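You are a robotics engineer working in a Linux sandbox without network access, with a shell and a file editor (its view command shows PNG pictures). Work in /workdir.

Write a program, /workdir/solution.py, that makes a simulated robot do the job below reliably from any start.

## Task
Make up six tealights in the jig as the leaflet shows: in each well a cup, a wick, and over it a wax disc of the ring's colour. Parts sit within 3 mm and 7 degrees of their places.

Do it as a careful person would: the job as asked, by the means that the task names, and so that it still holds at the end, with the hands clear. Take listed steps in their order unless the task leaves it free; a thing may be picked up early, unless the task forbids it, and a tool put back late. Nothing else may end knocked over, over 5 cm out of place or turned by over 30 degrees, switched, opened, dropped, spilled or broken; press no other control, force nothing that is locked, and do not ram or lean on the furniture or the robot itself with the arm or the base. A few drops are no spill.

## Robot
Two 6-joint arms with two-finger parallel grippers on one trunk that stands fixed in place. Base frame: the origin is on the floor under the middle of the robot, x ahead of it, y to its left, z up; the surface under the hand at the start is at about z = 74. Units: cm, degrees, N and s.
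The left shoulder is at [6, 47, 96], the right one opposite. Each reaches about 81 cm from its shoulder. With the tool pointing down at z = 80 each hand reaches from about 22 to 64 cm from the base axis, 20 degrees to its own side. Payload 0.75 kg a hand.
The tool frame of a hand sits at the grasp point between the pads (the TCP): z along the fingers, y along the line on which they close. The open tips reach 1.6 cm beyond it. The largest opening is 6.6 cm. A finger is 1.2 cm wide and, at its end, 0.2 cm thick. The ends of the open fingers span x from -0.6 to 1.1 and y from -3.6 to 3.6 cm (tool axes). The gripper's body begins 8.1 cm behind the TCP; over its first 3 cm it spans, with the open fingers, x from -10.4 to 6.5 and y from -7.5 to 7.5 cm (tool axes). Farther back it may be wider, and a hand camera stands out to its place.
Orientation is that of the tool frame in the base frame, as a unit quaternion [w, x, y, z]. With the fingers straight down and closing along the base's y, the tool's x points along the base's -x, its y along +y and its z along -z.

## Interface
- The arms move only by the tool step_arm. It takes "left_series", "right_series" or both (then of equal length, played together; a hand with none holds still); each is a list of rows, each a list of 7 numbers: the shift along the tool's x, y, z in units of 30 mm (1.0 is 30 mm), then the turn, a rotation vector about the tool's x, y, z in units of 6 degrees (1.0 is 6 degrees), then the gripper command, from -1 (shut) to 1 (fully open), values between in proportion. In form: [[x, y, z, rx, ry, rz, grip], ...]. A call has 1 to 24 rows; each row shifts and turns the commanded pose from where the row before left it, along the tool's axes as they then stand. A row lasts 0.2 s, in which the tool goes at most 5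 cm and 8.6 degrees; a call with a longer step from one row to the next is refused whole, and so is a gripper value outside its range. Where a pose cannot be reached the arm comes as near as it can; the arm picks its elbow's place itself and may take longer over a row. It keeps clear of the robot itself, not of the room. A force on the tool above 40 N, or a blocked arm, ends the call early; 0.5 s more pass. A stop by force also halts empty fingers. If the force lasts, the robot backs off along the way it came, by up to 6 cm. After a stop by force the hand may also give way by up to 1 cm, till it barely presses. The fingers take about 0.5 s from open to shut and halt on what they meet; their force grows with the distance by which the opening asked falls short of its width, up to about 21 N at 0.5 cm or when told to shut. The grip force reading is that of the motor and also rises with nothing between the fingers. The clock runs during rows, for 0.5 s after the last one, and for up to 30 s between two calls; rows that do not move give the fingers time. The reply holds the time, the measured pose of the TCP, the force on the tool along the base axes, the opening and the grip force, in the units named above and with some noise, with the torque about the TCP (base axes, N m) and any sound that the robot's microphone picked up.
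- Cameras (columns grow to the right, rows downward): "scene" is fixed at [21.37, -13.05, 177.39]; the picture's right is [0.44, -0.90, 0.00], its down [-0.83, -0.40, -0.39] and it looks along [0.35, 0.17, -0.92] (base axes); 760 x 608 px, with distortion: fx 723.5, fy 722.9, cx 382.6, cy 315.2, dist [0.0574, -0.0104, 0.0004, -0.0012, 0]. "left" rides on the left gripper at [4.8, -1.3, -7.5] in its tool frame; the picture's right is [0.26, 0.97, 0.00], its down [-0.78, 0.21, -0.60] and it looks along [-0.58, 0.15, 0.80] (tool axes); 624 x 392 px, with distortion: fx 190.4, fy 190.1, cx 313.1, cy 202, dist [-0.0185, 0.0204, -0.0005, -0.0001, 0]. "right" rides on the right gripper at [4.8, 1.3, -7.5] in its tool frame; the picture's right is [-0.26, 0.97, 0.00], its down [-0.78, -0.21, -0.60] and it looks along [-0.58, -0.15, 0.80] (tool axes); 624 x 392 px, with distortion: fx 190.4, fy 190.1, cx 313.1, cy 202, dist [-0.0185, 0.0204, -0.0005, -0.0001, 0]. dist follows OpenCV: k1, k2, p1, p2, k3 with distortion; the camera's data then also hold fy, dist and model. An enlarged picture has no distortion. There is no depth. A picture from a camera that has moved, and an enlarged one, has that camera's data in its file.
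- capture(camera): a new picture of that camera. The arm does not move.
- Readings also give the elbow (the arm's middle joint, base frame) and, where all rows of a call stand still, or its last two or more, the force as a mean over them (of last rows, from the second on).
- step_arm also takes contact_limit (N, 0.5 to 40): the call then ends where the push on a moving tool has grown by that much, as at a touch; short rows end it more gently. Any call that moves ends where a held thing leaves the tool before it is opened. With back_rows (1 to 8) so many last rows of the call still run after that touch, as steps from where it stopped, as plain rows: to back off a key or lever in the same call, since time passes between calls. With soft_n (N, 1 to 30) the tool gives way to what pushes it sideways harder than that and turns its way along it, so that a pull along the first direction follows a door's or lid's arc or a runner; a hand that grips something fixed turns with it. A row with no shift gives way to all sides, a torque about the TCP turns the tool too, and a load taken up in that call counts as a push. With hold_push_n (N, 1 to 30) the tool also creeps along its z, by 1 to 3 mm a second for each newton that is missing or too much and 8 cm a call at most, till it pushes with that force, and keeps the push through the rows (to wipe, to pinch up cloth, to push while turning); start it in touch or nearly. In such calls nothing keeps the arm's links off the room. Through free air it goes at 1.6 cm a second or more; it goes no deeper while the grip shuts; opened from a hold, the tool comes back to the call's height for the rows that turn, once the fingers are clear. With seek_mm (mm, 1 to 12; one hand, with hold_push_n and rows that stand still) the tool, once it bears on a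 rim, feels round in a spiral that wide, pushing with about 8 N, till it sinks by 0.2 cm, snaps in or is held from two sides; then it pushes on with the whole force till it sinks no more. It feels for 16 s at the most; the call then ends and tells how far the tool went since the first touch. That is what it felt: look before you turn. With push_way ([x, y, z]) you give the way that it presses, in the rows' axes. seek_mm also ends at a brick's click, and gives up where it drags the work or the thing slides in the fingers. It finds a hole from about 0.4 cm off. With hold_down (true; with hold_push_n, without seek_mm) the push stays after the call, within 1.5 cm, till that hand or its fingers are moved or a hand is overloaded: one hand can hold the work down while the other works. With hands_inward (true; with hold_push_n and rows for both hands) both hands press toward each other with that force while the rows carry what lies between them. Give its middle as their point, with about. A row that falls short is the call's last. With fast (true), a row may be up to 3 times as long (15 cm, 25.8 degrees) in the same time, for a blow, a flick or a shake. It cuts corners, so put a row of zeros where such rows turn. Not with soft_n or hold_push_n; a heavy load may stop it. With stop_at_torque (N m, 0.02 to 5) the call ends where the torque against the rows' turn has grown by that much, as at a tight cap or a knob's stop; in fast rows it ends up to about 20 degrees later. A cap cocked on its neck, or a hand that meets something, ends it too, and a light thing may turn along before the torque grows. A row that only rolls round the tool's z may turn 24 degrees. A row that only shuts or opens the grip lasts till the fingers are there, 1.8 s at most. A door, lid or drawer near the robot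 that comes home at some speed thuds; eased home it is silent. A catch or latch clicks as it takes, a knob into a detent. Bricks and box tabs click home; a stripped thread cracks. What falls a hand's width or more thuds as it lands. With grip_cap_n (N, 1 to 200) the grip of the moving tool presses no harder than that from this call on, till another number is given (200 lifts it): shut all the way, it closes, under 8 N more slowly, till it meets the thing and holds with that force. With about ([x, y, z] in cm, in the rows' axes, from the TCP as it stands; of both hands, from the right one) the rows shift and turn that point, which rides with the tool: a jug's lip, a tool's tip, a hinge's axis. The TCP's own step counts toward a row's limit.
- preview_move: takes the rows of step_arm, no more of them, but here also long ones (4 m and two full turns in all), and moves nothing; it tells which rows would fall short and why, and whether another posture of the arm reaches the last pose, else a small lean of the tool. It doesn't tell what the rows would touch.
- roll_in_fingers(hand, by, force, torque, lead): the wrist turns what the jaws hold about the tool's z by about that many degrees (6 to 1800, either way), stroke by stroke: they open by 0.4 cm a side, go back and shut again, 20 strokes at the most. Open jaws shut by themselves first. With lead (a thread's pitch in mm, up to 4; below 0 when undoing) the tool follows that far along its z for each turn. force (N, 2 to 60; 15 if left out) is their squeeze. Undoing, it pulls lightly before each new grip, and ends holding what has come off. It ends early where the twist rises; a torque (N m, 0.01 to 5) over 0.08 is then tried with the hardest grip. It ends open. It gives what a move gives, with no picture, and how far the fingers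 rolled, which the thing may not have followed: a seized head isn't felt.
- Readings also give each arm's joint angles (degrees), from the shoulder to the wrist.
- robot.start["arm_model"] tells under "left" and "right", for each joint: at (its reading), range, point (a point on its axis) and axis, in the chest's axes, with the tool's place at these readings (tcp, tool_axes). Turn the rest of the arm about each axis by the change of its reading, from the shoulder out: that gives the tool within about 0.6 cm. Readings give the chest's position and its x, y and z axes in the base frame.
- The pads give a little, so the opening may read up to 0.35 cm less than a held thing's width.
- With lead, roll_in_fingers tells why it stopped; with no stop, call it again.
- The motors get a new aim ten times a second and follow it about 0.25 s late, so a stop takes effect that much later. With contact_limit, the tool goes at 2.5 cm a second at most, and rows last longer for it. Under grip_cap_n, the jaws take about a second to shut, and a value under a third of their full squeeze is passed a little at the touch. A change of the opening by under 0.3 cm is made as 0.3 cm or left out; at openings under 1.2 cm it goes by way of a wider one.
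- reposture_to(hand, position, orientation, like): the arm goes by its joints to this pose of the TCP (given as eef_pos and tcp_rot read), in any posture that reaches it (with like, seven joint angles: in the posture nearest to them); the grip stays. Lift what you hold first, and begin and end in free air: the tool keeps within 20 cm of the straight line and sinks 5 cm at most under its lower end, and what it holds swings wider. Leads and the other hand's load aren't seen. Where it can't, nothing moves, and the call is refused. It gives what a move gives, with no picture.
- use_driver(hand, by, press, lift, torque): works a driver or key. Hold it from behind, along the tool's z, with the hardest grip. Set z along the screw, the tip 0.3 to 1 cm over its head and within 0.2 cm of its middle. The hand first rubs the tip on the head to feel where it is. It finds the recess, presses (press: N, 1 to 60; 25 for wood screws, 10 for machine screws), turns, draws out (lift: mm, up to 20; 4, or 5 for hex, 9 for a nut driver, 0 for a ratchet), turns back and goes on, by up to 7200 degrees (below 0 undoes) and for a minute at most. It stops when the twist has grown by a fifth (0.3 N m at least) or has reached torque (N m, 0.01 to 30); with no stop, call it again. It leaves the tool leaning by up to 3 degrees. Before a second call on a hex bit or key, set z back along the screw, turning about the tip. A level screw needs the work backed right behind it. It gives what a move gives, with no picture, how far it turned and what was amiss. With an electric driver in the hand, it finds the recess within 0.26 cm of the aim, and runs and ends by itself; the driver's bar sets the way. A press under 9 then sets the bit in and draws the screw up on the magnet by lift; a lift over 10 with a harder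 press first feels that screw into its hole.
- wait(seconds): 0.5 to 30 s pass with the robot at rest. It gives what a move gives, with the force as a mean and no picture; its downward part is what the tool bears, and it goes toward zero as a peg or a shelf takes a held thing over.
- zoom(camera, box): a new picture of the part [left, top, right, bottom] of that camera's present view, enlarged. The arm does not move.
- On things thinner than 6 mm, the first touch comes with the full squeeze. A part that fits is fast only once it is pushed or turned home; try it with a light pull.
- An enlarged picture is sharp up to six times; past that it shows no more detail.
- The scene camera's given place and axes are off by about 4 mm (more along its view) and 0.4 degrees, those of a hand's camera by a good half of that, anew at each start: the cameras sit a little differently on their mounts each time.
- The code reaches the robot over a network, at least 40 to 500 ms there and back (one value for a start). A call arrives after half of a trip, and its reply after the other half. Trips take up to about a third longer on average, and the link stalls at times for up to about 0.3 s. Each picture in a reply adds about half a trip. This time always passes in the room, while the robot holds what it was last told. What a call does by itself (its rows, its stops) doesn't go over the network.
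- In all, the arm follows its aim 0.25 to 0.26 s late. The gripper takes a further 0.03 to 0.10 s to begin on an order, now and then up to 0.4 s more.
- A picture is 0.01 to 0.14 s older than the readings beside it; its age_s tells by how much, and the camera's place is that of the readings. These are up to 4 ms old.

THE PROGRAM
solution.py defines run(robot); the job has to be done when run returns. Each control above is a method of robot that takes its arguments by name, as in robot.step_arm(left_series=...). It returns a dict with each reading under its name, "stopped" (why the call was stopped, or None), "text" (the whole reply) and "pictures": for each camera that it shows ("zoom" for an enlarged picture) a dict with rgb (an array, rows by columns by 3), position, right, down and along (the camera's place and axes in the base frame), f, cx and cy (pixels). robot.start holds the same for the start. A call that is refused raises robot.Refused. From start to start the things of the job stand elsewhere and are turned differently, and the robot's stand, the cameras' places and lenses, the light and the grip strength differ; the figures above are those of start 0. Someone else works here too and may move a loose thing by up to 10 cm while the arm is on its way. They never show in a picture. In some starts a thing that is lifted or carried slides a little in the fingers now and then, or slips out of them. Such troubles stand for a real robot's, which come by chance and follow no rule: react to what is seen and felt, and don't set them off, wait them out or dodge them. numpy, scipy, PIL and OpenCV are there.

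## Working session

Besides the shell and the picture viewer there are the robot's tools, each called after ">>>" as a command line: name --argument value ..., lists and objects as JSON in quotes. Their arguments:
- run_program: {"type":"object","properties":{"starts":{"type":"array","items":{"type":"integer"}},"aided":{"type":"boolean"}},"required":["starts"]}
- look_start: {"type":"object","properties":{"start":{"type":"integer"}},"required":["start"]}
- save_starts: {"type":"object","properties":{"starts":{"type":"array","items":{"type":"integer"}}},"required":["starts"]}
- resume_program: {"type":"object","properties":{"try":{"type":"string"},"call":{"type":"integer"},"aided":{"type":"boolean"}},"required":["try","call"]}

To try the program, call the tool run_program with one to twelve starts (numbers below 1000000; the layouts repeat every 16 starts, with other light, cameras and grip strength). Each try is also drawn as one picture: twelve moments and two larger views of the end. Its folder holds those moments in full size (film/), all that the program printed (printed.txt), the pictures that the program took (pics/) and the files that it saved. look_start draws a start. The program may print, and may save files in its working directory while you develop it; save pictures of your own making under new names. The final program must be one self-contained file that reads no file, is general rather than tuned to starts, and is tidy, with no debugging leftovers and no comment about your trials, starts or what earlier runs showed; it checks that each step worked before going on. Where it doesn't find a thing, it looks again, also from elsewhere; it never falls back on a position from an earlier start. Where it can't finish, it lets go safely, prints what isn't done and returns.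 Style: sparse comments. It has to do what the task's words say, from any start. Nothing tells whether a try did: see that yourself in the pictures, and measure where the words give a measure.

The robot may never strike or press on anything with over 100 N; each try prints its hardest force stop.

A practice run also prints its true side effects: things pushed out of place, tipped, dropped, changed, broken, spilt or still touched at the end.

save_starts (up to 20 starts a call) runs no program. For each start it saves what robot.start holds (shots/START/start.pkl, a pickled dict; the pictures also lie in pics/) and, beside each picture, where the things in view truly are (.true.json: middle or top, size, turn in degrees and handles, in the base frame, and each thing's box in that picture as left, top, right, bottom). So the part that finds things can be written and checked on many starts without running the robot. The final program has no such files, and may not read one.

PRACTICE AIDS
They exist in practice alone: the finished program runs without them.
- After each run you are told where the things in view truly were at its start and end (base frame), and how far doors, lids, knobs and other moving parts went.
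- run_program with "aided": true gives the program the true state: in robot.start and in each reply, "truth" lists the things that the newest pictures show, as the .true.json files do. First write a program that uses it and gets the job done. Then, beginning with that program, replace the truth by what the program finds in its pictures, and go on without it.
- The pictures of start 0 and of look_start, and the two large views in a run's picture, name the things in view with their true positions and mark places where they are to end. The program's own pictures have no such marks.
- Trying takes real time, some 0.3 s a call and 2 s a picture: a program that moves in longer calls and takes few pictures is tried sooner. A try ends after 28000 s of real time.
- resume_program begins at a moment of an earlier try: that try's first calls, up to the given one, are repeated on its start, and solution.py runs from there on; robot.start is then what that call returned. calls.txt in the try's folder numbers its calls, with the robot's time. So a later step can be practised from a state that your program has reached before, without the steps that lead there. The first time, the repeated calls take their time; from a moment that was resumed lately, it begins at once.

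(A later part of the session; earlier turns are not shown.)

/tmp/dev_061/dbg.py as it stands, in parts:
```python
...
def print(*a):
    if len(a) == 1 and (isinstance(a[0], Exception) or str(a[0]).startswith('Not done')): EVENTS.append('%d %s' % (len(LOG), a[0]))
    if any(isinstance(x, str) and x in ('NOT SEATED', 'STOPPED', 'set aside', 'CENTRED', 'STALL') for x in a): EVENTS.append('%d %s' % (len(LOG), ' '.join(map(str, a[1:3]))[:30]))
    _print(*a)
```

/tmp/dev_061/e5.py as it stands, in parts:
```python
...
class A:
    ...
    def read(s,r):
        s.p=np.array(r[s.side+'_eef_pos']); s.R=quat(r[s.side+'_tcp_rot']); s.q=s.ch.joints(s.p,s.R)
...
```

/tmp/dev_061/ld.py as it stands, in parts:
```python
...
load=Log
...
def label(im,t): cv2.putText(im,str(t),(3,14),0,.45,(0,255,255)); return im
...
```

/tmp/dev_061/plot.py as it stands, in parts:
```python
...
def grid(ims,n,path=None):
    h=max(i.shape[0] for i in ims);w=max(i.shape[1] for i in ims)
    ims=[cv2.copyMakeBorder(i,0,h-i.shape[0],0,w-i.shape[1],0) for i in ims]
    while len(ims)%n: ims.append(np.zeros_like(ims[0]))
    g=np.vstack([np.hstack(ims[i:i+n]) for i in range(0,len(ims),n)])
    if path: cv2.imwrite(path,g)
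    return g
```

>>> run_program --starts '[80,81,82,84,85,86,87,88,89,90,91,93]'

```text
start 80: the program ran to its end; ended at 1802 s after 1124 calls; force stops 0; side effects: none; picture: runs/061_start80/film.png
truly, at the start (base frame, cm): tealight jig middle [51.5, 10.4, 75.1], turned 149.0 degrees; tealight cup middle [49.9, 42.9, 75.6], turned -16.0 degrees; wick middle [51.6, 28.5, 76.6], turned 142.0 degrees; cream wax disc middle [65.7, -9.0, 75.5], turned -43.0 degrees; tealight cup middle [68.1, 40.0, 75.4], turned 56.0 degrees; wick middle [59.3, 34.8, 76.6], turned -136.0 degrees; red wax disc middle [68.5, -26.6, 75.2], turned -125.0 degrees; tealight cup middle [47.3, 27.0, 75.6], turned 90.0 degrees; wick middle [62.1, 30.3, 76.6], turned 153.0 degrees; green wax disc middle [53.2, -26.4, 75.5], turned 153.0 degrees; tealight cup middle [56.3, 46.0, 75.3], turned -52.0 degrees; wick middle [59.0, -12.1, 76.6], turned 144.0 degrees; red wax disc middle [60.4, -27.0, 75.5], turned 160.0 degrees; tealight cup middle [67.9, 28.3, 75.5], turned 71.0 degrees; wick middle [56.5, -9.0, 76.6], turned -58.0 degrees; green wax disc middle [51.9, -7.9, 75.5], turned 34.0 degrees
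truly, at the end (base frame, cm): tealight jig middle [50.5, 9.8, 75.1], turned 143.0 degrees; tealight cup middle [47.1, 16.4, 76.3], turned -72.0 degrees; wick middle [47.1, 16.3, 77.4], turned 114.0 degrees; cream wax disc middle [57.6, 8.4, 76.3], turned 3.0 degrees; tealight cup middle [57.7, 8.4, 76.3], turned 75.0 degrees; wick middle [43.2, 10.9, 77.4], turned -143.0 degrees; red wax disc middle [52.3, 12.3, 76.3], turned -133.0 degrees; tealight cup middle [43.2, 11.0, 76.3], turned 31.0 degrees; wick middle [52.3, 12.3, 77.4], turned 99.0 degrees; green wax disc middle [48.4, 7.1, 76.3], turned -168.0 degrees; tealight cup middle [52.4, 12.4, 76.3], turned -127.0 degrees; wick middle [57.6, 8.4, 77.4], turned -177.0 degrees; red wax disc middle [53.6, 3.1, 76.3], turned -173.0 degrees; tealight cup middle [53.7, 3.2, 76.3], turned -53.0 degrees; wick middle [48.4, 7.0, 77.4], turned -48.0 degrees; green wax disc middle [47.1, 16.3, 76.3], turned 65.0 degrees

start 81: the program ran to its end; ended at 1499 s after 925 calls; force stops 0; side effects: none; picture: runs/061_start81/film.png
truly, at the start (base frame, cm): tealight jig middle [53.5, 3.0, 75.1], turned -90.0 degrees; tealight cup middle [48.4, 41.4, 75.3], turned -42.0 degrees; wick middle [68.5, 19.0, 75.7], turned 135.0 degrees; cream wax disc middle [66.9, -20.2, 75.5], turned -146.0 degrees; tealight cup middle [40.5, 17.5, 75.3], turned 85.0 degrees; wick middle [49.0, 21.9, 76.6], turned -37.0 degrees; red wax disc middle [55.4, -11.3, 75.3], turned 118.0 degrees; tealight cup middle [58.7, 41.4, 75.3], turned 176.0 degrees; wick middle [61.7, 36.2, 76.6], turned -13.0 degrees; green wax disc middle [54.5, -30.0, 75.5], turned -90.0 degrees; tealight cup middle [67.3, 39.4, 75.6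], turned -118.0 degrees; wick middle [49.6, -13.9, 76.6], turned 138.0 degrees; red wax disc middle [41.4, -11.5, 75.2], turned -23.0 degrees; tealight cup middle [55.6, 35.5, 75.6], turned 101.0 degrees; wick middle [57.3, -23.1, 76.6], turned 32.0 degrees; green wax disc middle [67.5, -10.6, 75.1], turned -51.0 degrees
truly, at the end (base frame, cm): tealight jig middle [52.4, 2.7, 75.1], turned -89.0 degrees; tealight cup middle [49.1, 9.2, 76.3], turned -106.0 degrees; wick middle [55.6, 2.8, 77.4], turned 104.0 degrees; cream wax disc middle [49.0, 9.2, 76.3], turned -98.0 degrees; tealight cup middle [55.5, 9.3, 76.3], turned 69.0 degrees; wick middle [49.0, 9.2, 77.4], turned -72.0 degrees; red wax disc middle [55.4, 9.3, 76.3], turned 25.0 degrees; tealight cup middle [49.2, -3.9, 76.3], turned 88.0 degrees; wick middle [55.4, 9.3, 77.4], turned -85.0 degrees; green wax disc middle [49.2, -3.9, 76.3], turned -63.0 degrees; tealight cup middle [55.8, -3.8, 76.3], turned -172.0 degrees; wick middle [49.0, 2.6, 77.4], turned 151.0 degrees; red wax disc middle [49.0, 2.7, 76.3], turned -77.0 degrees; tealight cup middle [55.7, 2.8, 76.3], turned 57.0 degrees; wick middle [55.7, -3.7, 77.4], turned 39.0 degrees; green wax disc middle [55.6, 2.8, 76.3], turned -101.0 degrees
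no cup there

start 82: the program ran to its end; ended at 3867 s after 2498 calls; force stops 0; side effects: none; picture: runs/061_start82/film.png
truly, at the start (base frame, cm): tealight jig middle [53.5, -2.0, 75.1], turned -90.0 degrees; tealight cup middle [64.8, 26.1, 75.6], turned 158.0 degrees; wick middle [54.6, 11.7, 75.7], turned 0.0 degrees; cream wax disc middle [47.9, -18.2, 75.5], turned 171.0 degrees; tealight cup middle [50.0, 34.1, 75.6], turned -154.0 degrees; wick middle [45.7, 12.1, 75.7], turned 140.0 degrees; red wax disc middle [41.2, -16.4, 75.1], turned 50.0 degrees; tealight cup middle [67.2, 15.7, 75.6], turned -44.0 degrees; wick middle [54.0, 27.6, 76.6], turned 61.0 degrees; green wax disc middle [61.7, -37.6, 75.5], turned 35.0 degrees; tealight cup middle [59.0, 33.1, 75.6], turned 140.0 degrees; wick middle [50.0, -23.6, 76.6], turned 48.0 degrees; red wax disc middle [68.6, -27.5, 75.2], turned -42.0 degrees; tealight cup middle [48.6, 22.7, 75.6], turned -170.0 degrees; wick middle [58.7, -22.3, 76.6], turned 95.0 degrees; green wax disc middle [61.4, -30.8, 75.5], turned 83.0 degrees
truly, at the end (base frame, cm): tealight jig middle [33.8, -0.6, 75.1], turned -104.0 degrees; tealight cup middle [29.0, -6.3, 76.3], turned 104.0 degrees; wick middle [38.7, 5.0, 77.4], turned -15.0 degrees; cream wax disc middle [35.4, -7.8, 76.3], turned 121.0 degrees; tealight cup middle [32.3, 6.5, 76.3], turned 159.0 degrees; wick middle [30.9, 0.3, 77.4], turned 113.0 degrees; red wax disc middle [30.7, 0.1, 76.9], turned 39.0 degrees; tealight cup middle [35.4, -7.8, 76.3], turned -89.0 degrees; wick middle [32.2, 6.6, 77.4], turned 27.0 degrees; green wax disc middle [28.9, -6.3, 76.3], turned 84.0 degrees; tealight cup middle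 [38.7, 5.0, 76.3], turned 96.0 degrees; wick middle [35.4, -7.7, 77.4], turned 76.0 degrees; red wax disc middle [38.6, 5.0, 76.3], turned 61.0 degrees; tealight cup middle [30.7, 0.2, 76.3], turned 164.0 degrees; wick middle [36.9, -1.4, 77.4], turned 117.0 degrees; green wax disc middle [36.9, -1.5, 76.3], turned 123.0 degrees
the cup is not in the fingers as it was
no cup there
no room to grip the disc
no room to grip the disc
no room to grip the disc
no room to grip the disc
no room to grip the disc
no room to grip the disc
no room to grip the disc
no room to grip the disc
no room to grip the disc
no room to grip the disc
no room to grip the disc
no room to grip the disc
no room to grip the disc
no room to grip the disc
no room to grip the disc
no room to grip the disc
no room to grip the disc
no room to grip the disc
no room to grip the disc
no room to grip the disc
no room to grip the disc
Not done: the jig is not back in its place.
Not done: 1 of the wells lack their disc.

start 84: the program ran to its end; ended at 1573 s after 929 calls; force stops 0; side effects: none; picture: runs/061_start84/film.png
truly, at the start (base frame, cm): tealight jig middle [46.2, -2.8, 75.1], turned -2.0 degrees; tealight cup middle [48.0, 40.9, 75.4], turned 144.0 degrees; wick middle [68.6, 37.9, 75.7], turned 162.0 degrees; cream wax disc middle [54.7, -23.3, 75.5], turned -88.0 degrees; tealight cup middle [47.3, 29.0, 75.6], turned 90.0 degrees; wick middle [62.8, 16.6, 75.7], turned 167.0 degrees; red wax disc middle [46.2, -17.4, 75.5], turned -167.0 degrees; tealight cup middle [47.3, 22.0, 75.6], turned 90.0 degrees; wick middle [59.3, 34.1, 76.6], turned 164.0 degrees; green wax disc middle [58.7, -30.1, 75.5], turned 114.0 degrees; tealight cup middle [64.2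, 34.3, 75.6], turned 73.0 degrees; wick middle [62.5, -25.6, 76.6], turned -175.0 degrees; red wax disc middle [67.3, -32.4, 75.5], turned -131.0 degrees; tealight cup middle [60.0, 28.1, 75.6], turned -16.0 degrees; wick middle [48.7, -29.6, 76.6], turned -155.0 degrees; green wax disc middle [52.6, -14.8, 75.5], turned 112.0 degrees
truly, at the end (base frame, cm): tealight jig middle [47.1, -2.0, 75.1], turned -7.0 degrees; tealight cup middle [41.0, 2.0, 76.3], turned 17.0 degrees; wick middle [47.4, 1.2, 77.4], turned 90.0 degrees; cream wax disc middle [54.0, 0.4, 76.3], turned -75.0 degrees; tealight cup middle [47.5, 1.3, 76.3], turned 46.0 degrees; wick middle [54.0, 0.4, 77.4], turned 132.0 degrees; red wax disc middle [46.6, -5.2, 76.3], turned -154.0 degrees; tealight cup middle [54.1, 0.4, 76.3], turned 46.0 degrees; wick middle [40.9, 2.0, 77.4], turned 141.0 degrees; green wax disc middle [53.2, -6.0, 76.3], turned 135.0 degrees; tealight cup middle [53.2, -6.1, 76.3], turned 11.0 degrees; wick middle [46.7, -5.2, 77.4], turned -161.0 degrees; red wax disc middle [40.9, 2.0, 76.3], turned -56.0 degrees; tealight cup middle [40.1, -4.4, 76.3], turned -92.0 degrees; wick middle [40.2, -4.3, 77.4], turned -128.0 degrees; green wax disc middle [47.5, 1.2, 76.3], turned 117.0 degrees
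the hand camera does not find the jig

start 85: the program ran to its end; ended at 1561 s after 948 calls; force stops 0; side effects: none; picture: runs/061_start85/film.png
truly, at the start (base frame, cm): tealight jig middle [46.5, 0.7, 75.1], turned 5.0 degrees; tealight cup middle [61.7, 40.4, 75.2], turned 11.0 degrees; wick middle [67.5, 41.2, 74.4], turned 9.0 degrees; cream wax disc middle [67.9, -16.7, 75.2], turned 48.0 degrees; tealight cup middle [62.2, 32.0, 75.6], turned 170.0 degrees; wick middle [47.9, 23.5, 76.6], turned -34.0 degrees; red wax disc middle [41.5, -10.6, 75.2], turned -84.0 degrees; tealight cup middle [68.3, 30.2, 75.6], turned 168.0 degrees; wick middle [46.3, 34.2, 76.6], turned 87.0 degrees; green wax disc middle [57.9, -32.3, 75.5], turned 33.0 degrees; tealight cup middle [48.1, 16.9, 75.6], turned 76.0 degrees; wick middle [68.7, -23.9, 75.7], turned -12.0 degrees; red wax disc middle [52.0, -21.2, 75.5], turned 38.0 degrees; tealight cup middle [61.6, 16.3, 75.5], turned 4.0 degrees; wick middle [46.9, -26.1, 76.6], turned 13.0 degrees; green wax disc middle [60.5, -13.0, 75.5], turned -5.0 degrees
truly, at the end (base frame, cm): tealight jig middle [45.9, 1.5, 75.1], turned 9.0 degrees; tealight cup middle [52.9, -0.7, 76.3], turned -55.0 degrees; wick middle [51.8, 5.8, 77.4], turned 73.0 degrees; cream wax disc middle [51.7, 5.8, 76.3], turned 130.0 degrees; tealight cup middle [39.8, -2.8, 76.3], turned 113.0 degrees; wick middle [45.2, 4.8, 77.4], turned -55.0 degrees; red wax disc middle [46.3, -1.7, 76.3], turned -112.0 degrees; tealight cup middle [46.3, -1.7, 76.3], turned 53.0 degrees; wick middle [38.7, 3.7, 77.4], turned 61.0 degrees; green wax disc middle [52.8, -0.7, 76.3], turned 83.0 degrees; tealight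 cup middle [45.3, 4.7, 76.3], turned 75.0 degrees; wick middle [52.8, -0.6, 77.4], turned 40.0 degrees; red wax disc middle [38.8, 3.7, 76.3], turned 108.0 degrees; tealight cup middle [51.8, 5.8, 76.3], turned 24.0 degrees; wick middle [46.2, -1.7, 77.4], turned 53.0 degrees; green wax disc middle [45.2, 4.8, 76.3], turned 34.0 degrees
the disc is not in the fingers as it was

start 86: the program ran to its end; ended at 1802 s after 896 calls; force stops 0; side effects: none; picture: runs/061_start86/film.png
truly, at the start (base frame, cm): tealight jig middle [58.6, -3.3, 75.1], turned 164.0 degrees; tealight cup middle [68.8, 32.5, 75.3], turned 73.0 degrees; wick middle [53.5, 33.7, 76.6], turned 178.0 degrees; cream wax disc middle [68.7, -28.3, 75.4], turned 147.0 degrees; tealight cup middle [48.0, 26.6, 75.6], turned -62.0 degrees; wick middle [47.3, 34.0, 76.6], turned -34.0 degrees; red wax disc middle [48.7, -19.9, 75.5], turned -95.0 degrees; tealight cup middle [47.3, 17.0, 75.6], turned 90.0 degrees; wick middle [56.4, 19.5, 76.6], turned -167.0 degrees; green wax disc middle [68.9, -34.2, 75.1], turned -172.0 degrees; tealight cup middle [57.5, 36.0, 75.3], turned 97.0 degrees; wick middle [67.0, -23.7, 76.6], turned 172.0 degrees; red wax disc middle [60.7, -25.4, 75.5], turned -176.0 degrees; tealight cup middle [40.7, 12.3, 75.3], turned 138.0 degrees; wick middle [60.9, -31.5, 76.6], turned -160.0 degrees; green wax disc middle [61.1, -16.4, 75.3], turned 110.0 degrees
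truly, at the end (base frame, cm): tealight jig middle [58.4, -4.3, 75.1], turned 165.0 degrees; tealight cup middle [63.9, -9.2, 76.3], turned 51.0 degrees; wick middle [51.1, -5.7, 77.4], turned 177.0 degrees; cream wax disc middle [65.5, -2.8, 76.3], turned 98.0 degrees; tealight cup middle [52.8, 0.5, 76.3], turned -90.0 degrees; wick middle [52.7, 0.4, 77.4], turned -63.0 degrees; red wax disc middle [63.8, -9.1, 76.3], turned -68.0 degrees; tealight cup middle [59.2, -1.2, 76.3], turned 77.0 degrees; wick middle [59.1, -1.2, 77.4], turned 167.0 degrees; green wax disc middle [52.7, 0.4, 76.3], turned -16.0 degrees; tealight cup middle [57.5, -7.5, 76.3], turned 17.0 degrees; wick middle [65.5, -2.9, 77.4], turned -137.0 degrees; red wax disc middle [59.1, -1.2, 76.3], turned -128.0 degrees; tealight cup middle [51.2, -5.8, 76.3], turned 139.0 degrees; wick middle [63.8, -9.2, 77.4], turned -107.0 degrees; green wax disc middle [57.4, -7.5, 76.3], turned 77.0 degrees

start 87: the program ran to its end; ended at 1719 s after 993 calls; force stops 0; side effects: none; picture: runs/061_start87/film.png
truly, at the start (base frame, cm): tealight jig middle [53.5, -2.0, 75.1], turned -90.0 degrees; tealight cup middle [46.4, 35.1, 75.6], turned 153.0 degrees; wick middle [51.7, 12.0, 75.7], turned -125.0 degrees; cream wax disc middle [54.6, -17.2, 75.5], turned -47.0 degrees; tealight cup middle [47.1, 26.6, 75.6], turned 143.0 degrees; wick middle [57.5, 11.9, 75.7], turned 123.0 degrees; red wax disc middle [47.4, -16.7, 75.5], turned -167.0 degrees; tealight cup middle [60.7, 33.4, 75.6], turned 66.0 degrees; wick middle [47.3, 11.6, 74.4], turned -176.0 degrees; green wax disc middle [68.4, -22.8, 75.5], turned 80.0 degrees; tealight cup middle [53.5, 32.1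, 75.6], turned 89.0 degrees; wick middle [63.6, -16.8, 76.6], turned 14.0 degrees; red wax disc middle [58.8, -35.6, 75.5], turned 99.0 degrees; tealight cup middle [67.0, 20.4, 75.4], turned -91.0 degrees; wick middle [59.3, -15.5, 76.6], turned -35.0 degrees; green wax disc middle [49.8, -28.6, 75.5], turned 1.0 degrees
truly, at the end (base frame, cm): tealight jig middle [52.7, -2.8, 75.1], turned -85.0 degrees; tealight cup middle [48.8, 3.5, 76.3], turned 133.0 degrees; wick middle [55.3, 4.1, 77.4], turned -123.0 degrees; cream wax disc middle [48.8, 3.5, 76.3], turned 0.0 degrees; tealight cup middle [55.4, 4.1, 76.3], turned 122.0 degrees; wick middle [49.2, -3.0, 77.4], turned 104.0 degrees; red wax disc middle [49.3, -3.0, 76.3], turned -130.0 degrees; tealight cup middle [55.9, -2.5, 76.3], turned 31.0 degrees; wick middle [48.7, 3.5, 77.4], turned 108.0 degrees; green wax disc middle [55.8, -2.5, 76.3], turned 128.0 degrees; tealight cup middle [49.3, -3.0, 76.3], turned 53.0 degrees; wick middle [55.8, -2.6, 77.4], turned 46.0 degrees; red wax disc middle [55.3, 4.0, 76.3], turned 170.0 degrees; tealight cup middle [56.5, -9.1, 76.3], turned 121.0 degrees; wick middle [56.4, -9.1, 77.4], turned -15.0 degrees; green wax disc middle [49.9, -9.5, 76.3], turned 50.0 degrees
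the left hand is held up
no disc there
the right hand is held up

start 88: the program ran to its end; ended at 1256 s after 795 calls; force stops 0; side effects: none; picture: runs/061_start88/film.png
truly, at the start (base frame, cm): tealight jig middle [48.5, 4.8, 75.1], turned 139.0 degrees; tealight cup middle [47.3, 36.0, 75.6], turned 90.0 degrees; wick middle [64.6, 33.1, 76.6], turned 89.0 degrees; cream wax disc middle [62.5, -19.4, 75.5], turned -161.0 degrees; tealight cup middle [47.3, 29.0, 75.6], turned 90.0 degrees; wick middle [53.2, 21.5, 76.6], turned -68.0 degrees; red wax disc middle [61.2, -30.9, 75.5], turned 145.0 degrees; tealight cup middle [47.3, 22.0, 75.6], turned 90.0 degrees; wick middle [53.1, 36.5, 76.6], turned -110.0 degrees; green wax disc middle [48.3, -23.8, 75.5], turned -166.0 degrees; tealight cup middle [66.7, 21.3, 75.6], turned -143.0 degrees; wick middle [68.4, -29.6, 75.7], turned 123.0 degrees; red wax disc middle [55.3, -26.9, 75.5], turned -154.0 degrees; tealight cup middle [58.4, 41.6, 75.2], turned -70.0 degrees; wick middle [65.5, -24.5, 76.6], turned -55.0 degrees; green wax disc middle [53.0, -11.2, 75.2], turned -31.0 degrees
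truly, at the end (base frame, cm): tealight jig middle [47.8, 4.3, 75.1], turned 141.0 degrees; tealight cup middle [44.7, 11.0, 76.3], turned 29.0 degrees; wick middle [49.8, 6.8, 77.4], turned 56.0 degrees; cream wax disc middle [54.9, 2.7, 76.3], turned -144.0 degrees; tealight cup middle [40.6, 5.8, 76.3], turned 47.0 degrees; wick middle [40.6, 5.8, 77.4], turned -46.0 degrees; red wax disc middle [49.8, 6.8, 76.3], turned -178.0 degrees; tealight cup middle [49.9, 6.8, 76.3], turned 60.0 degrees; wick middle [44.7, 10.9, 77.4], turned -161.0 degrees; green wax disc middle [45.6, 1.7, 76.3], turned -138.0 degrees; tealight cup middle [50.8, -2.4, 76.3], turned 163.0 degrees; wick middle [54.9, 2.7, 77.4], turned 158.0 degrees; red wax disc middle [50.7, -2.4, 76.3], turned -130.0 degrees; tealight cup middle [45.7, 1.7, 76.3], turned -157.0 degrees; wick middle [45.7, 1.7, 77.4], turned -14.0 degrees; green wax disc middle [44.7, 10.9, 76.3], turned -17.0 degrees

start 89: the program ran to its end; ended at 1640 s after 917 calls; force stops 0; side effects: none; picture: runs/061_start89/film.png
truly, at the start (base frame, cm): tealight jig middle [49.8, -3.2, 75.1], turned -98.0 degrees; tealight cup middle [54.1, 30.7, 75.6], turned -68.0 degrees; wick middle [60.0, 11.7, 75.7], turned 143.0 degrees; cream wax disc middle [47.0, -20.0, 75.5], turned -69.0 degrees; tealight cup middle [65.6, 12.5, 75.3], turned -27.0 degrees; wick middle [65.0, 27.6, 76.6], turned -150.0 degrees; red wax disc middle [66.8, -34.6, 75.5], turned 99.0 degrees; tealight cup middle [43.5, 12.4, 75.4], turned 86.0 degrees; wick middle [58.3, 38.1, 74.4], turned -171.0 degrees; green wax disc middle [57.2, -33.3, 75.5], turned 128.0 degrees; tealight cup middle [57.9, 19.1, 75.6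], turned 74.0 degrees; wick middle [66.3, -26.8, 76.6], turned -180.0 degrees; red wax disc middle [47.3, -35.0, 75.5], turned -90.0 degrees; tealight cup middle [63.0, 35.4, 75.6], turned 156.0 degrees; wick middle [59.5, -40.6, 75.8], turned 2.0 degrees; green wax disc middle [57.4, -24.0, 75.5], turned 72.0 degrees
truly, at the end (base frame, cm): tealight jig middle [48.6, -4.3, 75.1], turned -103.0 degrees; tealight cup middle [46.8, 2.8, 76.3], turned -102.0 degrees; wick middle [53.1, 1.4, 77.4], turned 122.0 degrees; cream wax disc middle [46.7, 2.8, 76.3], turned -17.0 degrees; tealight cup middle [50.2, -11.5, 76.3], turned -39.0 degrees; wick middle [45.2, -3.6, 77.4], turned 177.0 degrees; red wax disc middle [53.1, 1.4, 76.3], turned 142.0 degrees; tealight cup middle [45.3, -3.5, 76.3], turned 75.0 degrees; wick middle [46.7, 2.8, 77.4], turned -48.0 degrees; green wax disc middle [43.8, -9.8, 76.3], turned 158.0 degrees; tealight cup middle [51.7, -5.0, 76.3], turned 53.0 degrees; wick middle [50.1, -11.5, 77.4], turned -146.0 degrees; red wax disc middle [45.2, -3.6, 76.3], turned -37.0 degrees; tealight cup middle [53.2, 1.4, 76.3], turned 102.0 degrees; wick middle [43.7, -9.9, 77.4], turned -24.0 degrees; green wax disc middle [51.7, -5.0, 76.3], turned 108.0 degrees
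the hand camera does not find the jig
the wick is not in the fingers as it was
the wick is not in the fingers as it was

start 90: the program ran to its end; ended at 1809 s after 922 calls; force stops 0; side effects: none; picture: runs/061_start90/film.png
truly, at the start (base frame, cm): tealight jig middle [57.7, -7.4, 75.1], turned -176.0 degrees; tealight cup middle [66.5, 16.2, 75.6], turned 20.0 degrees; wick middle [68.4, 32.2, 75.7], turned 2.0 degrees; cream wax disc middle [55.8, -37.0, 75.5], turned 174.0 degrees; tealight cup middle [61.0, 35.7, 75.4], turned -12.0 degrees; wick middle [59.5, 23.7, 76.6], turned -178.0 degrees; red wax disc middle [58.6, -26.7, 75.5], turned -101.0 degrees; tealight cup middle [43.1, 11.8, 75.3], turned -43.0 degrees; wick middle [66.4, 27.9, 76.6], turned 63.0 degrees; green wax disc middle [66.2, -23.7, 75.5], turned 159.0 degrees; tealight cup middle [53.0, 30.0, 75.6], turned -99.0 degrees; wick middle [65.8, -18.1, 76.6], turned 144.0 degrees; red wax disc middle [49.0, -37.5, 75.5], turned 154.0 degrees; tealight cup middle [54.6, 17.6, 75.6], turned 126.0 degrees; wick middle [65.6, -33.2, 76.6], turned 73.0 degrees; green wax disc middle [49.2, -19.3, 75.5], turned -136.0 degrees
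truly, at the end (base frame, cm): tealight jig middle [57.4, -8.3, 75.1], turned 176.0 degrees; tealight cup middle [63.7, -12.0, 76.3], turned 10.0 degrees; wick middle [64.0, -5.4, 77.4], turned -27.0 degrees; cream wax disc middle [64.0, -5.5, 76.3], turned -147.0 degrees; tealight cup middle [64.1, -5.5, 76.3], turned -75.0 degrees; wick middle [50.9, -4.8, 77.4], turned 120.0 degrees; red wax disc middle [57.4, -5.1, 76.3], turned -70.0 degrees; tealight cup middle [50.5, -11.2, 76.3], turned -68.0 degrees; wick middle [57.4, -5.1, 77.4], turned 22.0 degrees; green wax disc middle [50.9, -4.8, 76.3], turned -130.0 degrees; tealight cup middle [57.5, -5.1, 76.3], turned -139.0 degrees; wick middle [63.6, -12.0, 77.4], turned 169.0 degrees; red wax disc middle [63.7, -12.0, 76.3], turned -175.0 degrees; tealight cup middle [57.1, -11.6, 76.3], turned 95.0 degrees; wick middle [57.1, -11.6, 77.4], turned 117.0 degrees; green wax disc middle [57.1, -11.6, 76.3], turned -119.0 degrees
the disc is not in the fingers as it was

start 91: the program ran to its end; ended at 1919 s after 1044 calls; force stops 0; side effects: none; picture: runs/061_start91/film.png
truly, at the start (base frame, cm): tealight jig middle [46.9, 4.4, 75.1], turned -84.0 degrees; tealight cup middle [46.5, 21.7, 75.6], turned -3.0 degrees; wick middle [68.8, 26.7, 75.7], turned 149.0 degrees; cream wax disc middle [60.5, -27.3, 75.5], turned 70.0 degrees; tealight cup middle [67.4, 21.6, 75.5], turned 128.0 degrees; wick middle [53.5, 23.5, 76.6], turned -164.0 degrees; red wax disc middle [66.7, -18.4, 75.5], turned 105.0 degrees; tealight cup middle [59.3, 33.1, 75.6], turned 86.0 degrees; wick middle [69.3, 32.1, 74.4], turned 79.0 degrees; green wax disc middle [57.6, -21.7, 75.5],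 turned -88.0 degrees; tealight cup middle [57.8, 38.8, 75.6], turned 79.0 degrees; wick middle [65.0, -8.5, 74.4], turned 2.0 degrees; red wax disc middle [48.4, -28.5, 75.5], turned -6.0 degrees; tealight cup middle [66.6, 37.5, 75.6], turned -148.0 degrees; wick middle [45.2, -9.3, 74.4], turned -175.0 degrees; green wax disc middle [51.8, -12.4, 75.5], turned 168.0 degrees
truly, at the end (base frame, cm): tealight jig middle [45.6, 4.1, 75.1], turned -77.0 degrees; tealight cup middle [40.9, 9.8, 76.3], turned -30.0 degrees; wick middle [42.3, 3.5, 77.4], turned 113.0 degrees; cream wax disc middle [40.8, 9.8, 76.3], turned 120.0 degrees; tealight cup middle [50.2, -1.6, 76.3], turned 54.0 degrees; wick middle [40.8, 9.8, 77.4], turned 174.0 degrees; red wax disc middle [42.3, 3.5, 76.3], turned 165.0 degrees; tealight cup middle [42.3, 3.4, 76.3], turned 39.0 degrees; wick middle [47.3, 11.3, 77.4], turned 37.0 degrees; green wax disc middle [48.7, 4.8, 76.3], turned -108.0 degrees; tealight cup middle [47.4, 11.3, 76.3], turned 27.0 degrees; wick middle [48.7, 4.8, 77.4], turned 70.0 degrees; red wax disc middle [47.3, 11.2, 76.3], turned 36.0 degrees; tealight cup middle [43.7, -3.0, 76.3], turned 170.0 degrees; wick middle [43.7, -3.0, 77.4], turned -144.0 degrees; green wax disc middle [43.7, -3.0, 76.3], turned -164.0 degrees
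the wick no longer stands in its place

start 93: the program ran to its end; ended at 1865 s after 1139 calls; force stops 0; side effects: none; picture: runs/061_start93/film.png
truly, at the start (base frame, cm): tealight jig middle [51.4, 2.4, 75.1], turned 165.0 degrees; tealight cup middle [47.2, 34.9, 75.6], turned 88.0 degrees; wick middle [66.0, 34.3, 76.6], turned 142.0 degrees; cream wax disc middle [45.6, -21.7, 75.5], turned 169.0 degrees; tealight cup middle [47.0, 27.9, 75.6], turned 88.0 degrees; wick middle [55.0, 33.4, 76.6], turned 84.0 degrees; red wax disc middle [52.8, -12.3, 75.5], turned 18.0 degrees; tealight cup middle [48.2, 22.0, 75.6], turned -163.0 degrees; wick middle [65.3, 37.9, 76.6], turned -40.0 degrees; green wax disc middle [60.8, -22.6, 75.5], turned -109.0 degrees; tealight cup middle [56.6, 39.1, 75.5], turned 28.0 degrees; wick middle [67.0, -15.2, 76.6], turned 143.0 degrees; red wax disc middle [49.4, -33.6, 75.5], turned -79.0 degrees; tealight cup middle [66.7, 20.7, 75.6], turned 122.0 degrees; wick middle [55.1, -25.2, 76.6], turned -61.0 degrees; green wax disc middle [66.5, -27.1, 75.5], turned -53.0 degrees
truly, at the end (base frame, cm): tealight jig middle [51.6, 1.9, 75.1], turned 166.0 degrees; tealight cup middle [52.4, 5.0, 76.3], turned 66.0 degrees; wick middle [58.7, 3.4, 77.4], turned 102.0 degrees; cream wax disc middle [44.4, 0.1, 76.3], turned -173.0 degrees; tealight cup middle [44.4, 0.2, 76.3], turned 34.0 degrees; wick middle [45.9, 6.5, 77.4], turned 55.0 degrees; red wax disc middle [52.3, 5.0, 76.3], turned 57.0 degrees; tealight cup middle [57.2, -2.9, 76.3], turned 121.0 degrees; wick middle [52.3, 5.0, 77.4], turned -79.0 degrees; green wax disc middle [50.7, -1.4, 76.3], turned -89.0 degrees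; tealight cup middle [50.8, -1.4, 76.3], turned -57.0 degrees; wick middle [57.1, -3.0, 77.4], turned 175.0 degrees; red wax disc middle [57.1, -2.9, 76.3], turned -101.0 degrees; tealight cup middle [45.9, 6.6, 76.3], turned 71.0 degrees; wick middle [50.7, -1.5, 77.4], turned -10.0 degrees; green wax disc middle [45.9, 6.6, 76.3], turned 23.0 degrees
the cup is not in the fingers as it was
no cup there
the left hand is held up
stopped in row 17 (right hand): the held thing left the tool; the commanded pose is now the measured one
```

```bash
cd /workdir; md5sum solution.py; ls runs/061_start82 runs/061_start82/film; ls runs/061_start82/pics | wc -l; ls runs/061_start82/pics | tail -5; ls runs/061_start80/pics | tail -5; tail -5 runs/061_start80/calls.txt
```

```text
f9aa835857c1987fe47ec9681274e467  solution.py
runs/061_start82:
calls.txt
film
film.png
pics
printed.txt
solution.py

runs/061_start82/film:
00_0s.png
01_72s.png
02_163s.png
03_422s.png
04_724s.png
05_991s.png
06_1359s.png
07_1856s.png
08_2405s.png
09_2956s.png
10_3451s.png
11_3867s.png
1074
995_zoom.png
997_zoom.json
997_zoom.png
998_zoom.json
998_zoom.png
899_zoom.png
990_zoom.json
990_zoom.png
992_zoom.json
992_zoom.png
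1120 1800.2 s step_arm
1121 1801.1 s reposture_to
1122 1801.2 s zoom
1123 1801.6 s zoom
1124 1801.8 s zoom
```

View /workdir/runs/061_start82/film.png

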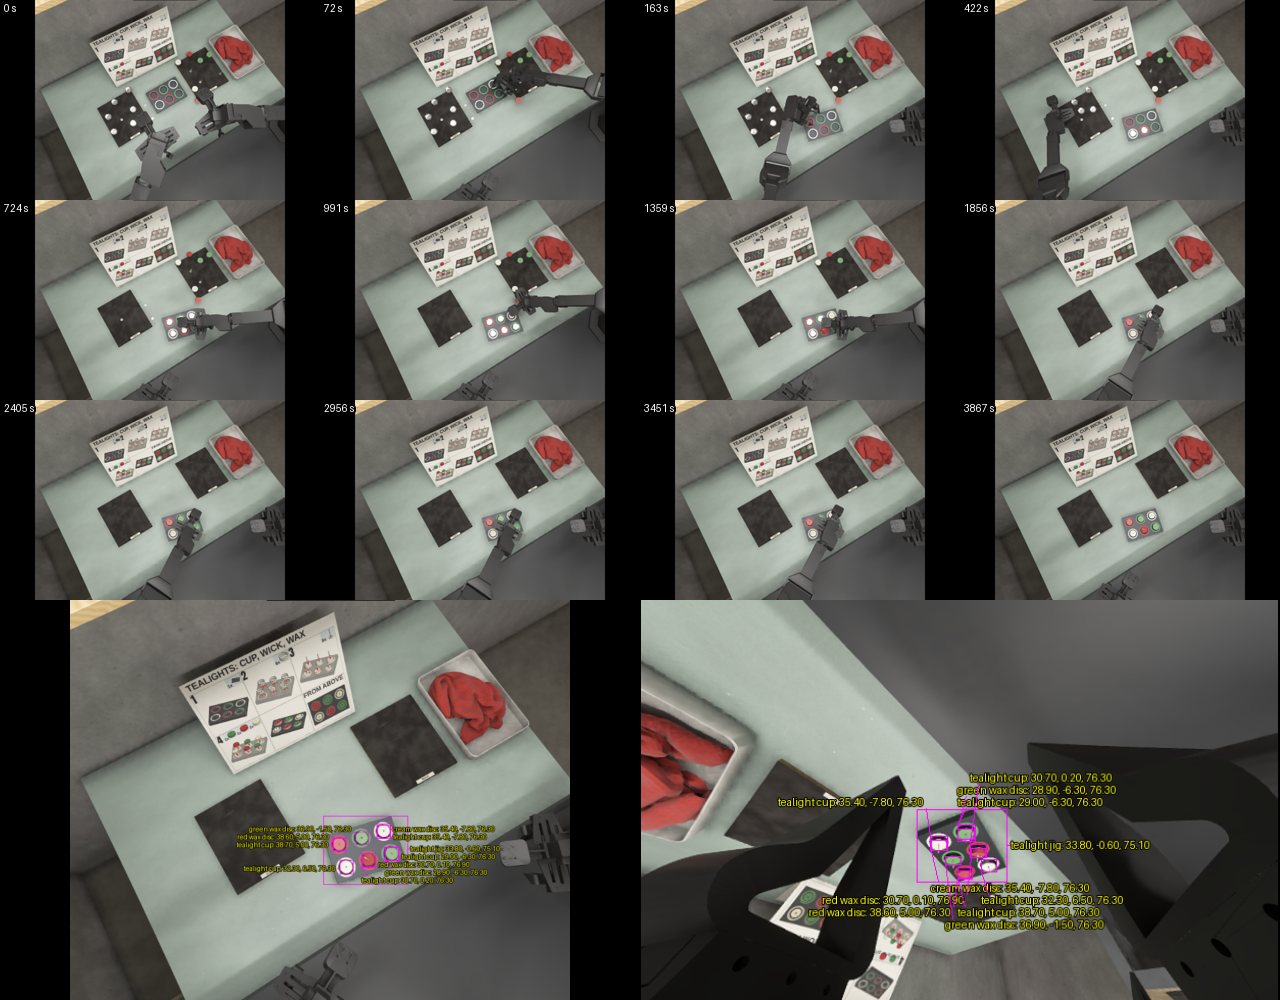

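```bash
cd /workdir && awk '$2>1290 && $2<1560' runs/061_start82/calls.txt | awk '{printf "%s:%s:%s ", $1,int($2),substr($4,1,1)}'; echo; cat runs/061_start82/pics/998_zoom.json
```

```text
785:1290:s 786:1292:s 787:1294:s 788:1296:s 789:1299:s 790:1299:z 791:1301:s 792:1301:z 793:1304:s 794:1308:s 795:1309:r 796:1309:z 797:1309:z 798:1313:s 799:1316:s 800:1316:z 801:1318:s 802:1318:z 803:1320:s 804:1322:s 805:1324:s 806:1325:s 807:1326:s 808:1328:s 809:1331:s 810:1332:s 811:1332:z 812:1334:s 813:1334:z 814:1337:s 815:1341:s 816:1341:z 817:1343:s 818:1343:z 819:1344:s 820:1344:z 821:1346:s 822:1346:z 823:1346:z 824:1349:s 825:1350:s 826:1351:s 827:1353:s 828:1355:s 829:1356:s 830:1357:s 831:1358:s 832:1359:s 833:1360:s 834:1362:s 835:1364:s 836:1364:z 837:1366:s 838:1366:z 839:1370:s 840:1373:s 841:1373:z 842:1375:s 843:1375:z 844:1377:s 845:1379:s 846:1381:s 847:1382:s 848:1383:s 849:1384:s 850:1385:s 851:1386:s 852:1387:s 853:1389:s 854:1392:s 855:1393:s 856:1393:z 857:1395:s 858:1395:z 859:1400:s 860:1404:s 861:1405:s 862:1406:s 863:1407:s 864:1409:s 865:1411:s 866:1411:z 867:1413:s 868:1413:z 869:1416:s 870:1416:z 871:1419:s 872:1419:z 873:1422:s 874:1424:s 875:1426:s 876:1427:s 877:1428:s 878:1430:s 879:1433:s 880:1434:s 881:1434:z 882:1436:s 883:1436:z 884:1440:s 885:1440:z 886:1442:s 887:1442:z 888:1444:s 889:1444:z 890:1446:s 891:1446:z 892:1446:z 893:1449:s 894:1450:s 895:1451:s 896:1452:s 897:1454:s 898:1455:s 899:1456:s 900:1457:s 901:1458:s 902:1460:s 903:1461:s 904:1462:s 905:1464:s 906:1466:s 907:1466:z 908:1468:s 909:1468:z 910:1474:s 911:1474:z 912:1476:s 913:1476:z 914:1479:s 915:1480:s 916:1482:s 917:1483:s 918:1484:s 919:1485:s 920:1487:s 921:1490:s 922:1491:s 923:1491:z 924:1493:s 925:1493:z 926:1497:s 927:1501:s 928:1502:z 929:1504:s 930:1504:z 931:1506:s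 932:1506:z 933:1507:s 934:1508:z 935:1508:z 936:1511:s 937:1512:s 938:1513:s 939:1515:s 940:1516:s 941:1518:s 942:1519:s 943:1520:s 944:1522:s 945:1524:s 946:1524:z 947:1526:s 948:1527:z 949:1531:s 950:1534:s 951:1534:z 952:1536:s 953:1536:z 954:1539:s 955:1541:s 956:1543:s 957:1544:s 958:1545:s 959:1546:s 960:1547:s 961:1548:s 962:1549:s 963:1551:s 964:1553:s 965:1555:s 966:1555:z 967:1556:s 968:1556:z 
{"position": [40.78, -4.56, 84.27], "right": [-0.9514, -0.2373, 0.1959], "down": [0.1697, 0.1261, 0.9774], "along": [-0.2567, 0.9632, -0.0797], "f": 231.5, "cx": 370.3, "cy": 243.6, "age_s": 0.036}
```

```bash
cd /workdir && cat > dev/pics.py <<'E'
exec(open('/workdir/dev/ld.py').read())
import json
def numbers(run): return sorted(int(os.path.basename(f).split('_')[0]) for f in glob.glob(f'/workdir/runs/{run}/pics/*_zoom.png'))
def pic(run,n):
    f=glob.glob(f'/workdir/runs/{run}/pics/{n:03d}_zoom.png')[0]; d=json.load(open(f[:-3]+'json')); d['rgb']=cv2.imread(f)[...,::-1]; return d
def thumb(run,n,w=300):
    im=cv2.imread(f'/workdir/runs/{run}/pics/{n:03d}_zoom.png'); h=im.shape[0]; x=(im.shape[1]-h)//2
    return label(cv2.resize((255*(im[:,x:x+h]/255)**.8).astype(np.uint8),(w,w),interpolation=cv2.INTER_AREA),n)
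E
cat > /tmp/w1.py <<'E'
exec(open('/workdir/dev/pics.py').read())
run='061_start82'; N=numbers(run)
ns=[n for n in N if 1180<=n<=1330][:30]
print([n for n in N if n>960][:120])
grid([thumb(run,n) for n in [816,818,820,822,836,838,841,843,856,858,866,868]],6,'/tmp/a.png')
E
python3 /tmp/w1.py
```

```text
[970, 972, 974, 976, 986, 988, 991, 993, 995, 997, 998, 1010, 1012, 1015, 1017, 1030, 1032, 1035, 1037, 1039, 1041, 1042, 1058, 1060, 1064, 1066, 1079, 1081, 1097, 1099, 1115, 1117, 1133, 1135, 1139, 1140, 1142, 1144, 1156, 1158, 1173, 1175, 1189, 1191, 1206, 1208, 1212, 1213, 1215, 1217, 1229, 1231, 1245, 1247, 1261, 1263, 1276, 1278, 1282, 1283, 1285, 1287, 1301, 1303, 1319, 1321, 1336, 1338, 1355, 1357, 1361, 1362, 1364, 1367, 1384, 1386, 1398, 1400, 1413, 1415, 1429, 1431, 1435, 1436, 1439, 1441, 1455, 1457, 1471, 1473, 1485, 1487, 1504, 1506, 1510, 1511, 1513, 1516, 1532, 1534, 1546, 1548, 1563, 1565, 1579, 1581, 1585, 1586, 1588, 1590, 1606, 1608, 1622, 1624, 1638, 1640, 1652, 1654, 1658, 1659][ WARN:0@0.576] global loadsave.cpp:275 findDecoder imread_('/workdir/runs/061_start82/pics/816_zoom.png'): can't open/read file: check file path/integrity
Traceback (most recent call last):
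  File "/tmp/w1.py", line 5, in <module>
    grid([thumb(run,n) for n in [816,818,820,822,836,838,841,843,856,858,866,868]],6,'/tmp/a.png')
          ~~~~~^^^^^^^
  File "<string>", line 7, in thumb
AttributeError: 'NoneType' object has no attribute 'shape'
```

View /tmp/a.png

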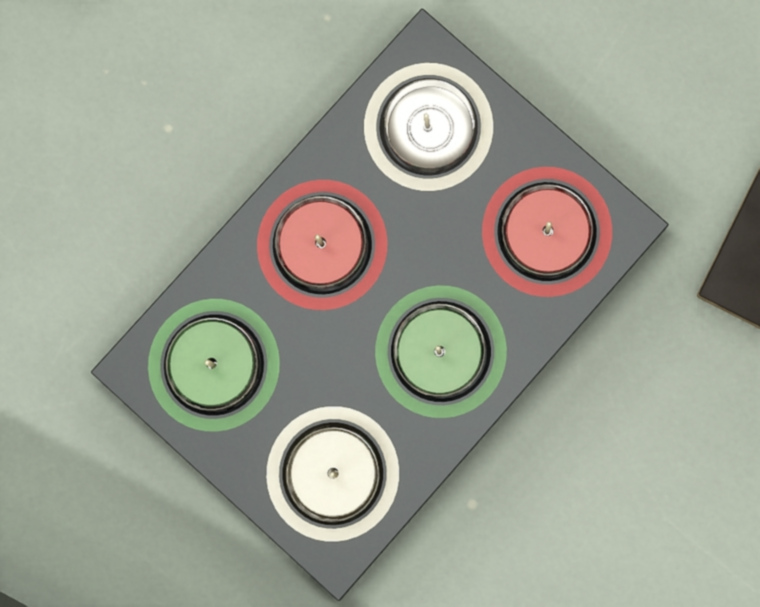

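```bash
cd /workdir && python3 - <<'E'
exec(open('/workdir/dev/pics.py').read())
run='061_start82'; N=numbers(run)
print(len(N),[n for n in N if 780<n<1070])
print([l.split()[0] for l in open(f'runs/{run}/calls.txt') if 'zoom' in l and 780<int(l.split()[0])<1070])
print(sum('zoom' in l for l in open(f'runs/{run}/calls.txt')))
E
```

```text
534 [782, 784, 788, 790, 798, 800, 819, 821, 835, 837, 851, 853, 857, 858, 861, 863, 872, 874, 877, 879, 881, 883, 884, 898, 900, 903, 905, 918, 920, 928, 930, 932, 934, 944, 946, 948, 950, 952, 954, 955, 970, 972, 974, 976, 986, 988, 991, 993, 995, 997, 998, 1010, 1012, 1015, 1017, 1030, 1032, 1035, 1037, 1039, 1041, 1042, 1058, 1060, 1064, 1066]
['790', '792', '796', '797', '800', '802', '811', '813', '816', '818', '820', '822', '823', '836', '838', '841', '843', '856', '858', '866', '868', '870', '872', '881', '883', '885', '887', '889', '891', '892', '907', '909', '911', '913', '923', '925', '928', '930', '932', '934', '935', '946', '948', '951', '953', '966', '968', '971', '973', '975', '977', '978', '993', '995', '999', '1001', '1014', '1016', '1032', '1034', '1049', '1051', '1067', '1069']
534
```

```bash
cd /workdir && cat >> dev/pics.py <<'E'
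def by_call(run): return dict(zip([int(l.split()[0]) for l in open(f'/workdir/runs/{run}/calls.txt') if 'zoom' in l],numbers(run)))
E
cat > /tmp/w1.py <<'E'
exec(open('/workdir/dev/pics.py').read())
run='061_start82'; M=by_call(run)
cs=[c for c in M if 680<=c<=800][:30]
print(cs)
grid([label(thumb(run,M[c])[:],'          call %d'%c) for c in cs],6,'/tmp/a.png')
E
python3 /tmp/w1.py;  awk '$1>=680 && $1<=800' runs/061_start82/calls.txt | awk '{printf "%s:%s:%s ", $1,int($2),substr($4,1,1)}'
```

```text
[683, 685, 687, 689, 697, 699, 701, 703, 705, 707, 708, 723, 725, 729, 731, 739, 741, 759, 761, 775, 777, 790, 792, 796, 797, 800]
680:1127:s 681:1130:s 682:1134:s 683:1134:z 684:1136:s 685:1136:z 686:1141:s 687:1141:z 688:1143:s 689:1143:z 690:1146:s 691:1147:s 692:1149:s 693:1150:s 694:1152:s 695:1155:s 696:1156:s 697:1156:z 698:1158:s 699:1158:z 700:1163:s 701:1163:z 702:1165:s 703:1165:z 704:1167:s 705:1167:z 706:1169:s 707:1169:z 708:1169:z 709:1172:s 710:1173:s 711:1174:s 712:1175:s 713:1176:s 714:1178:s 715:1179:s 716:1180:s 717:1181:s 718:1182:s 719:1184:s 720:1185:s 721:1187:s 722:1189:s 723:1189:z 724:1191:s 725:1191:z 726:1196:s 727:1197:r 728:1201:s 729:1201:z 730:1203:s 731:1203:z 732:1207:s 733:1208:s 734:1209:s 735:1210:s 736:1214:s 737:1216:s 738:1220:s 739:1220:z 740:1222:s 741:1222:z 742:1225:s 743:1226:s 744:1228:s 745:1229:s 746:1230:s 747:1231:s 748:1232:s 749:1233:s 750:1234:s 751:1236:s 752:1238:s 753:1239:s 754:1242:s 755:1243:s 756:1245:s 757:1247:s 758:1250:s 759:1250:z 760:1252:s 761:1252:z 762:1254:s 763:1256:s 764:1257:s 765:1258:s 766:1259:s 767:1260:s 768:1262:s 769:1264:s 770:1267:s 771:1269:s 772:1270:s 773:1272:s 774:1274:s 775:1274:z 776:1276:s 777:1276:z 778:1278:s 779:1280:s 780:1282:s 781:1283:s 782:1284:s 783:1285:s 784:1287:s 785:1290:s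 786:1292:s 787:1294:s 788:1296:s 789:1299:s 790:1299:z 791:1301:s 792:1301:z 793:1304:s 794:1308:s 795:1309:r 796:1309:z 797:1309:z 798:1313:s 799:1316:s 800:1316:z 
```

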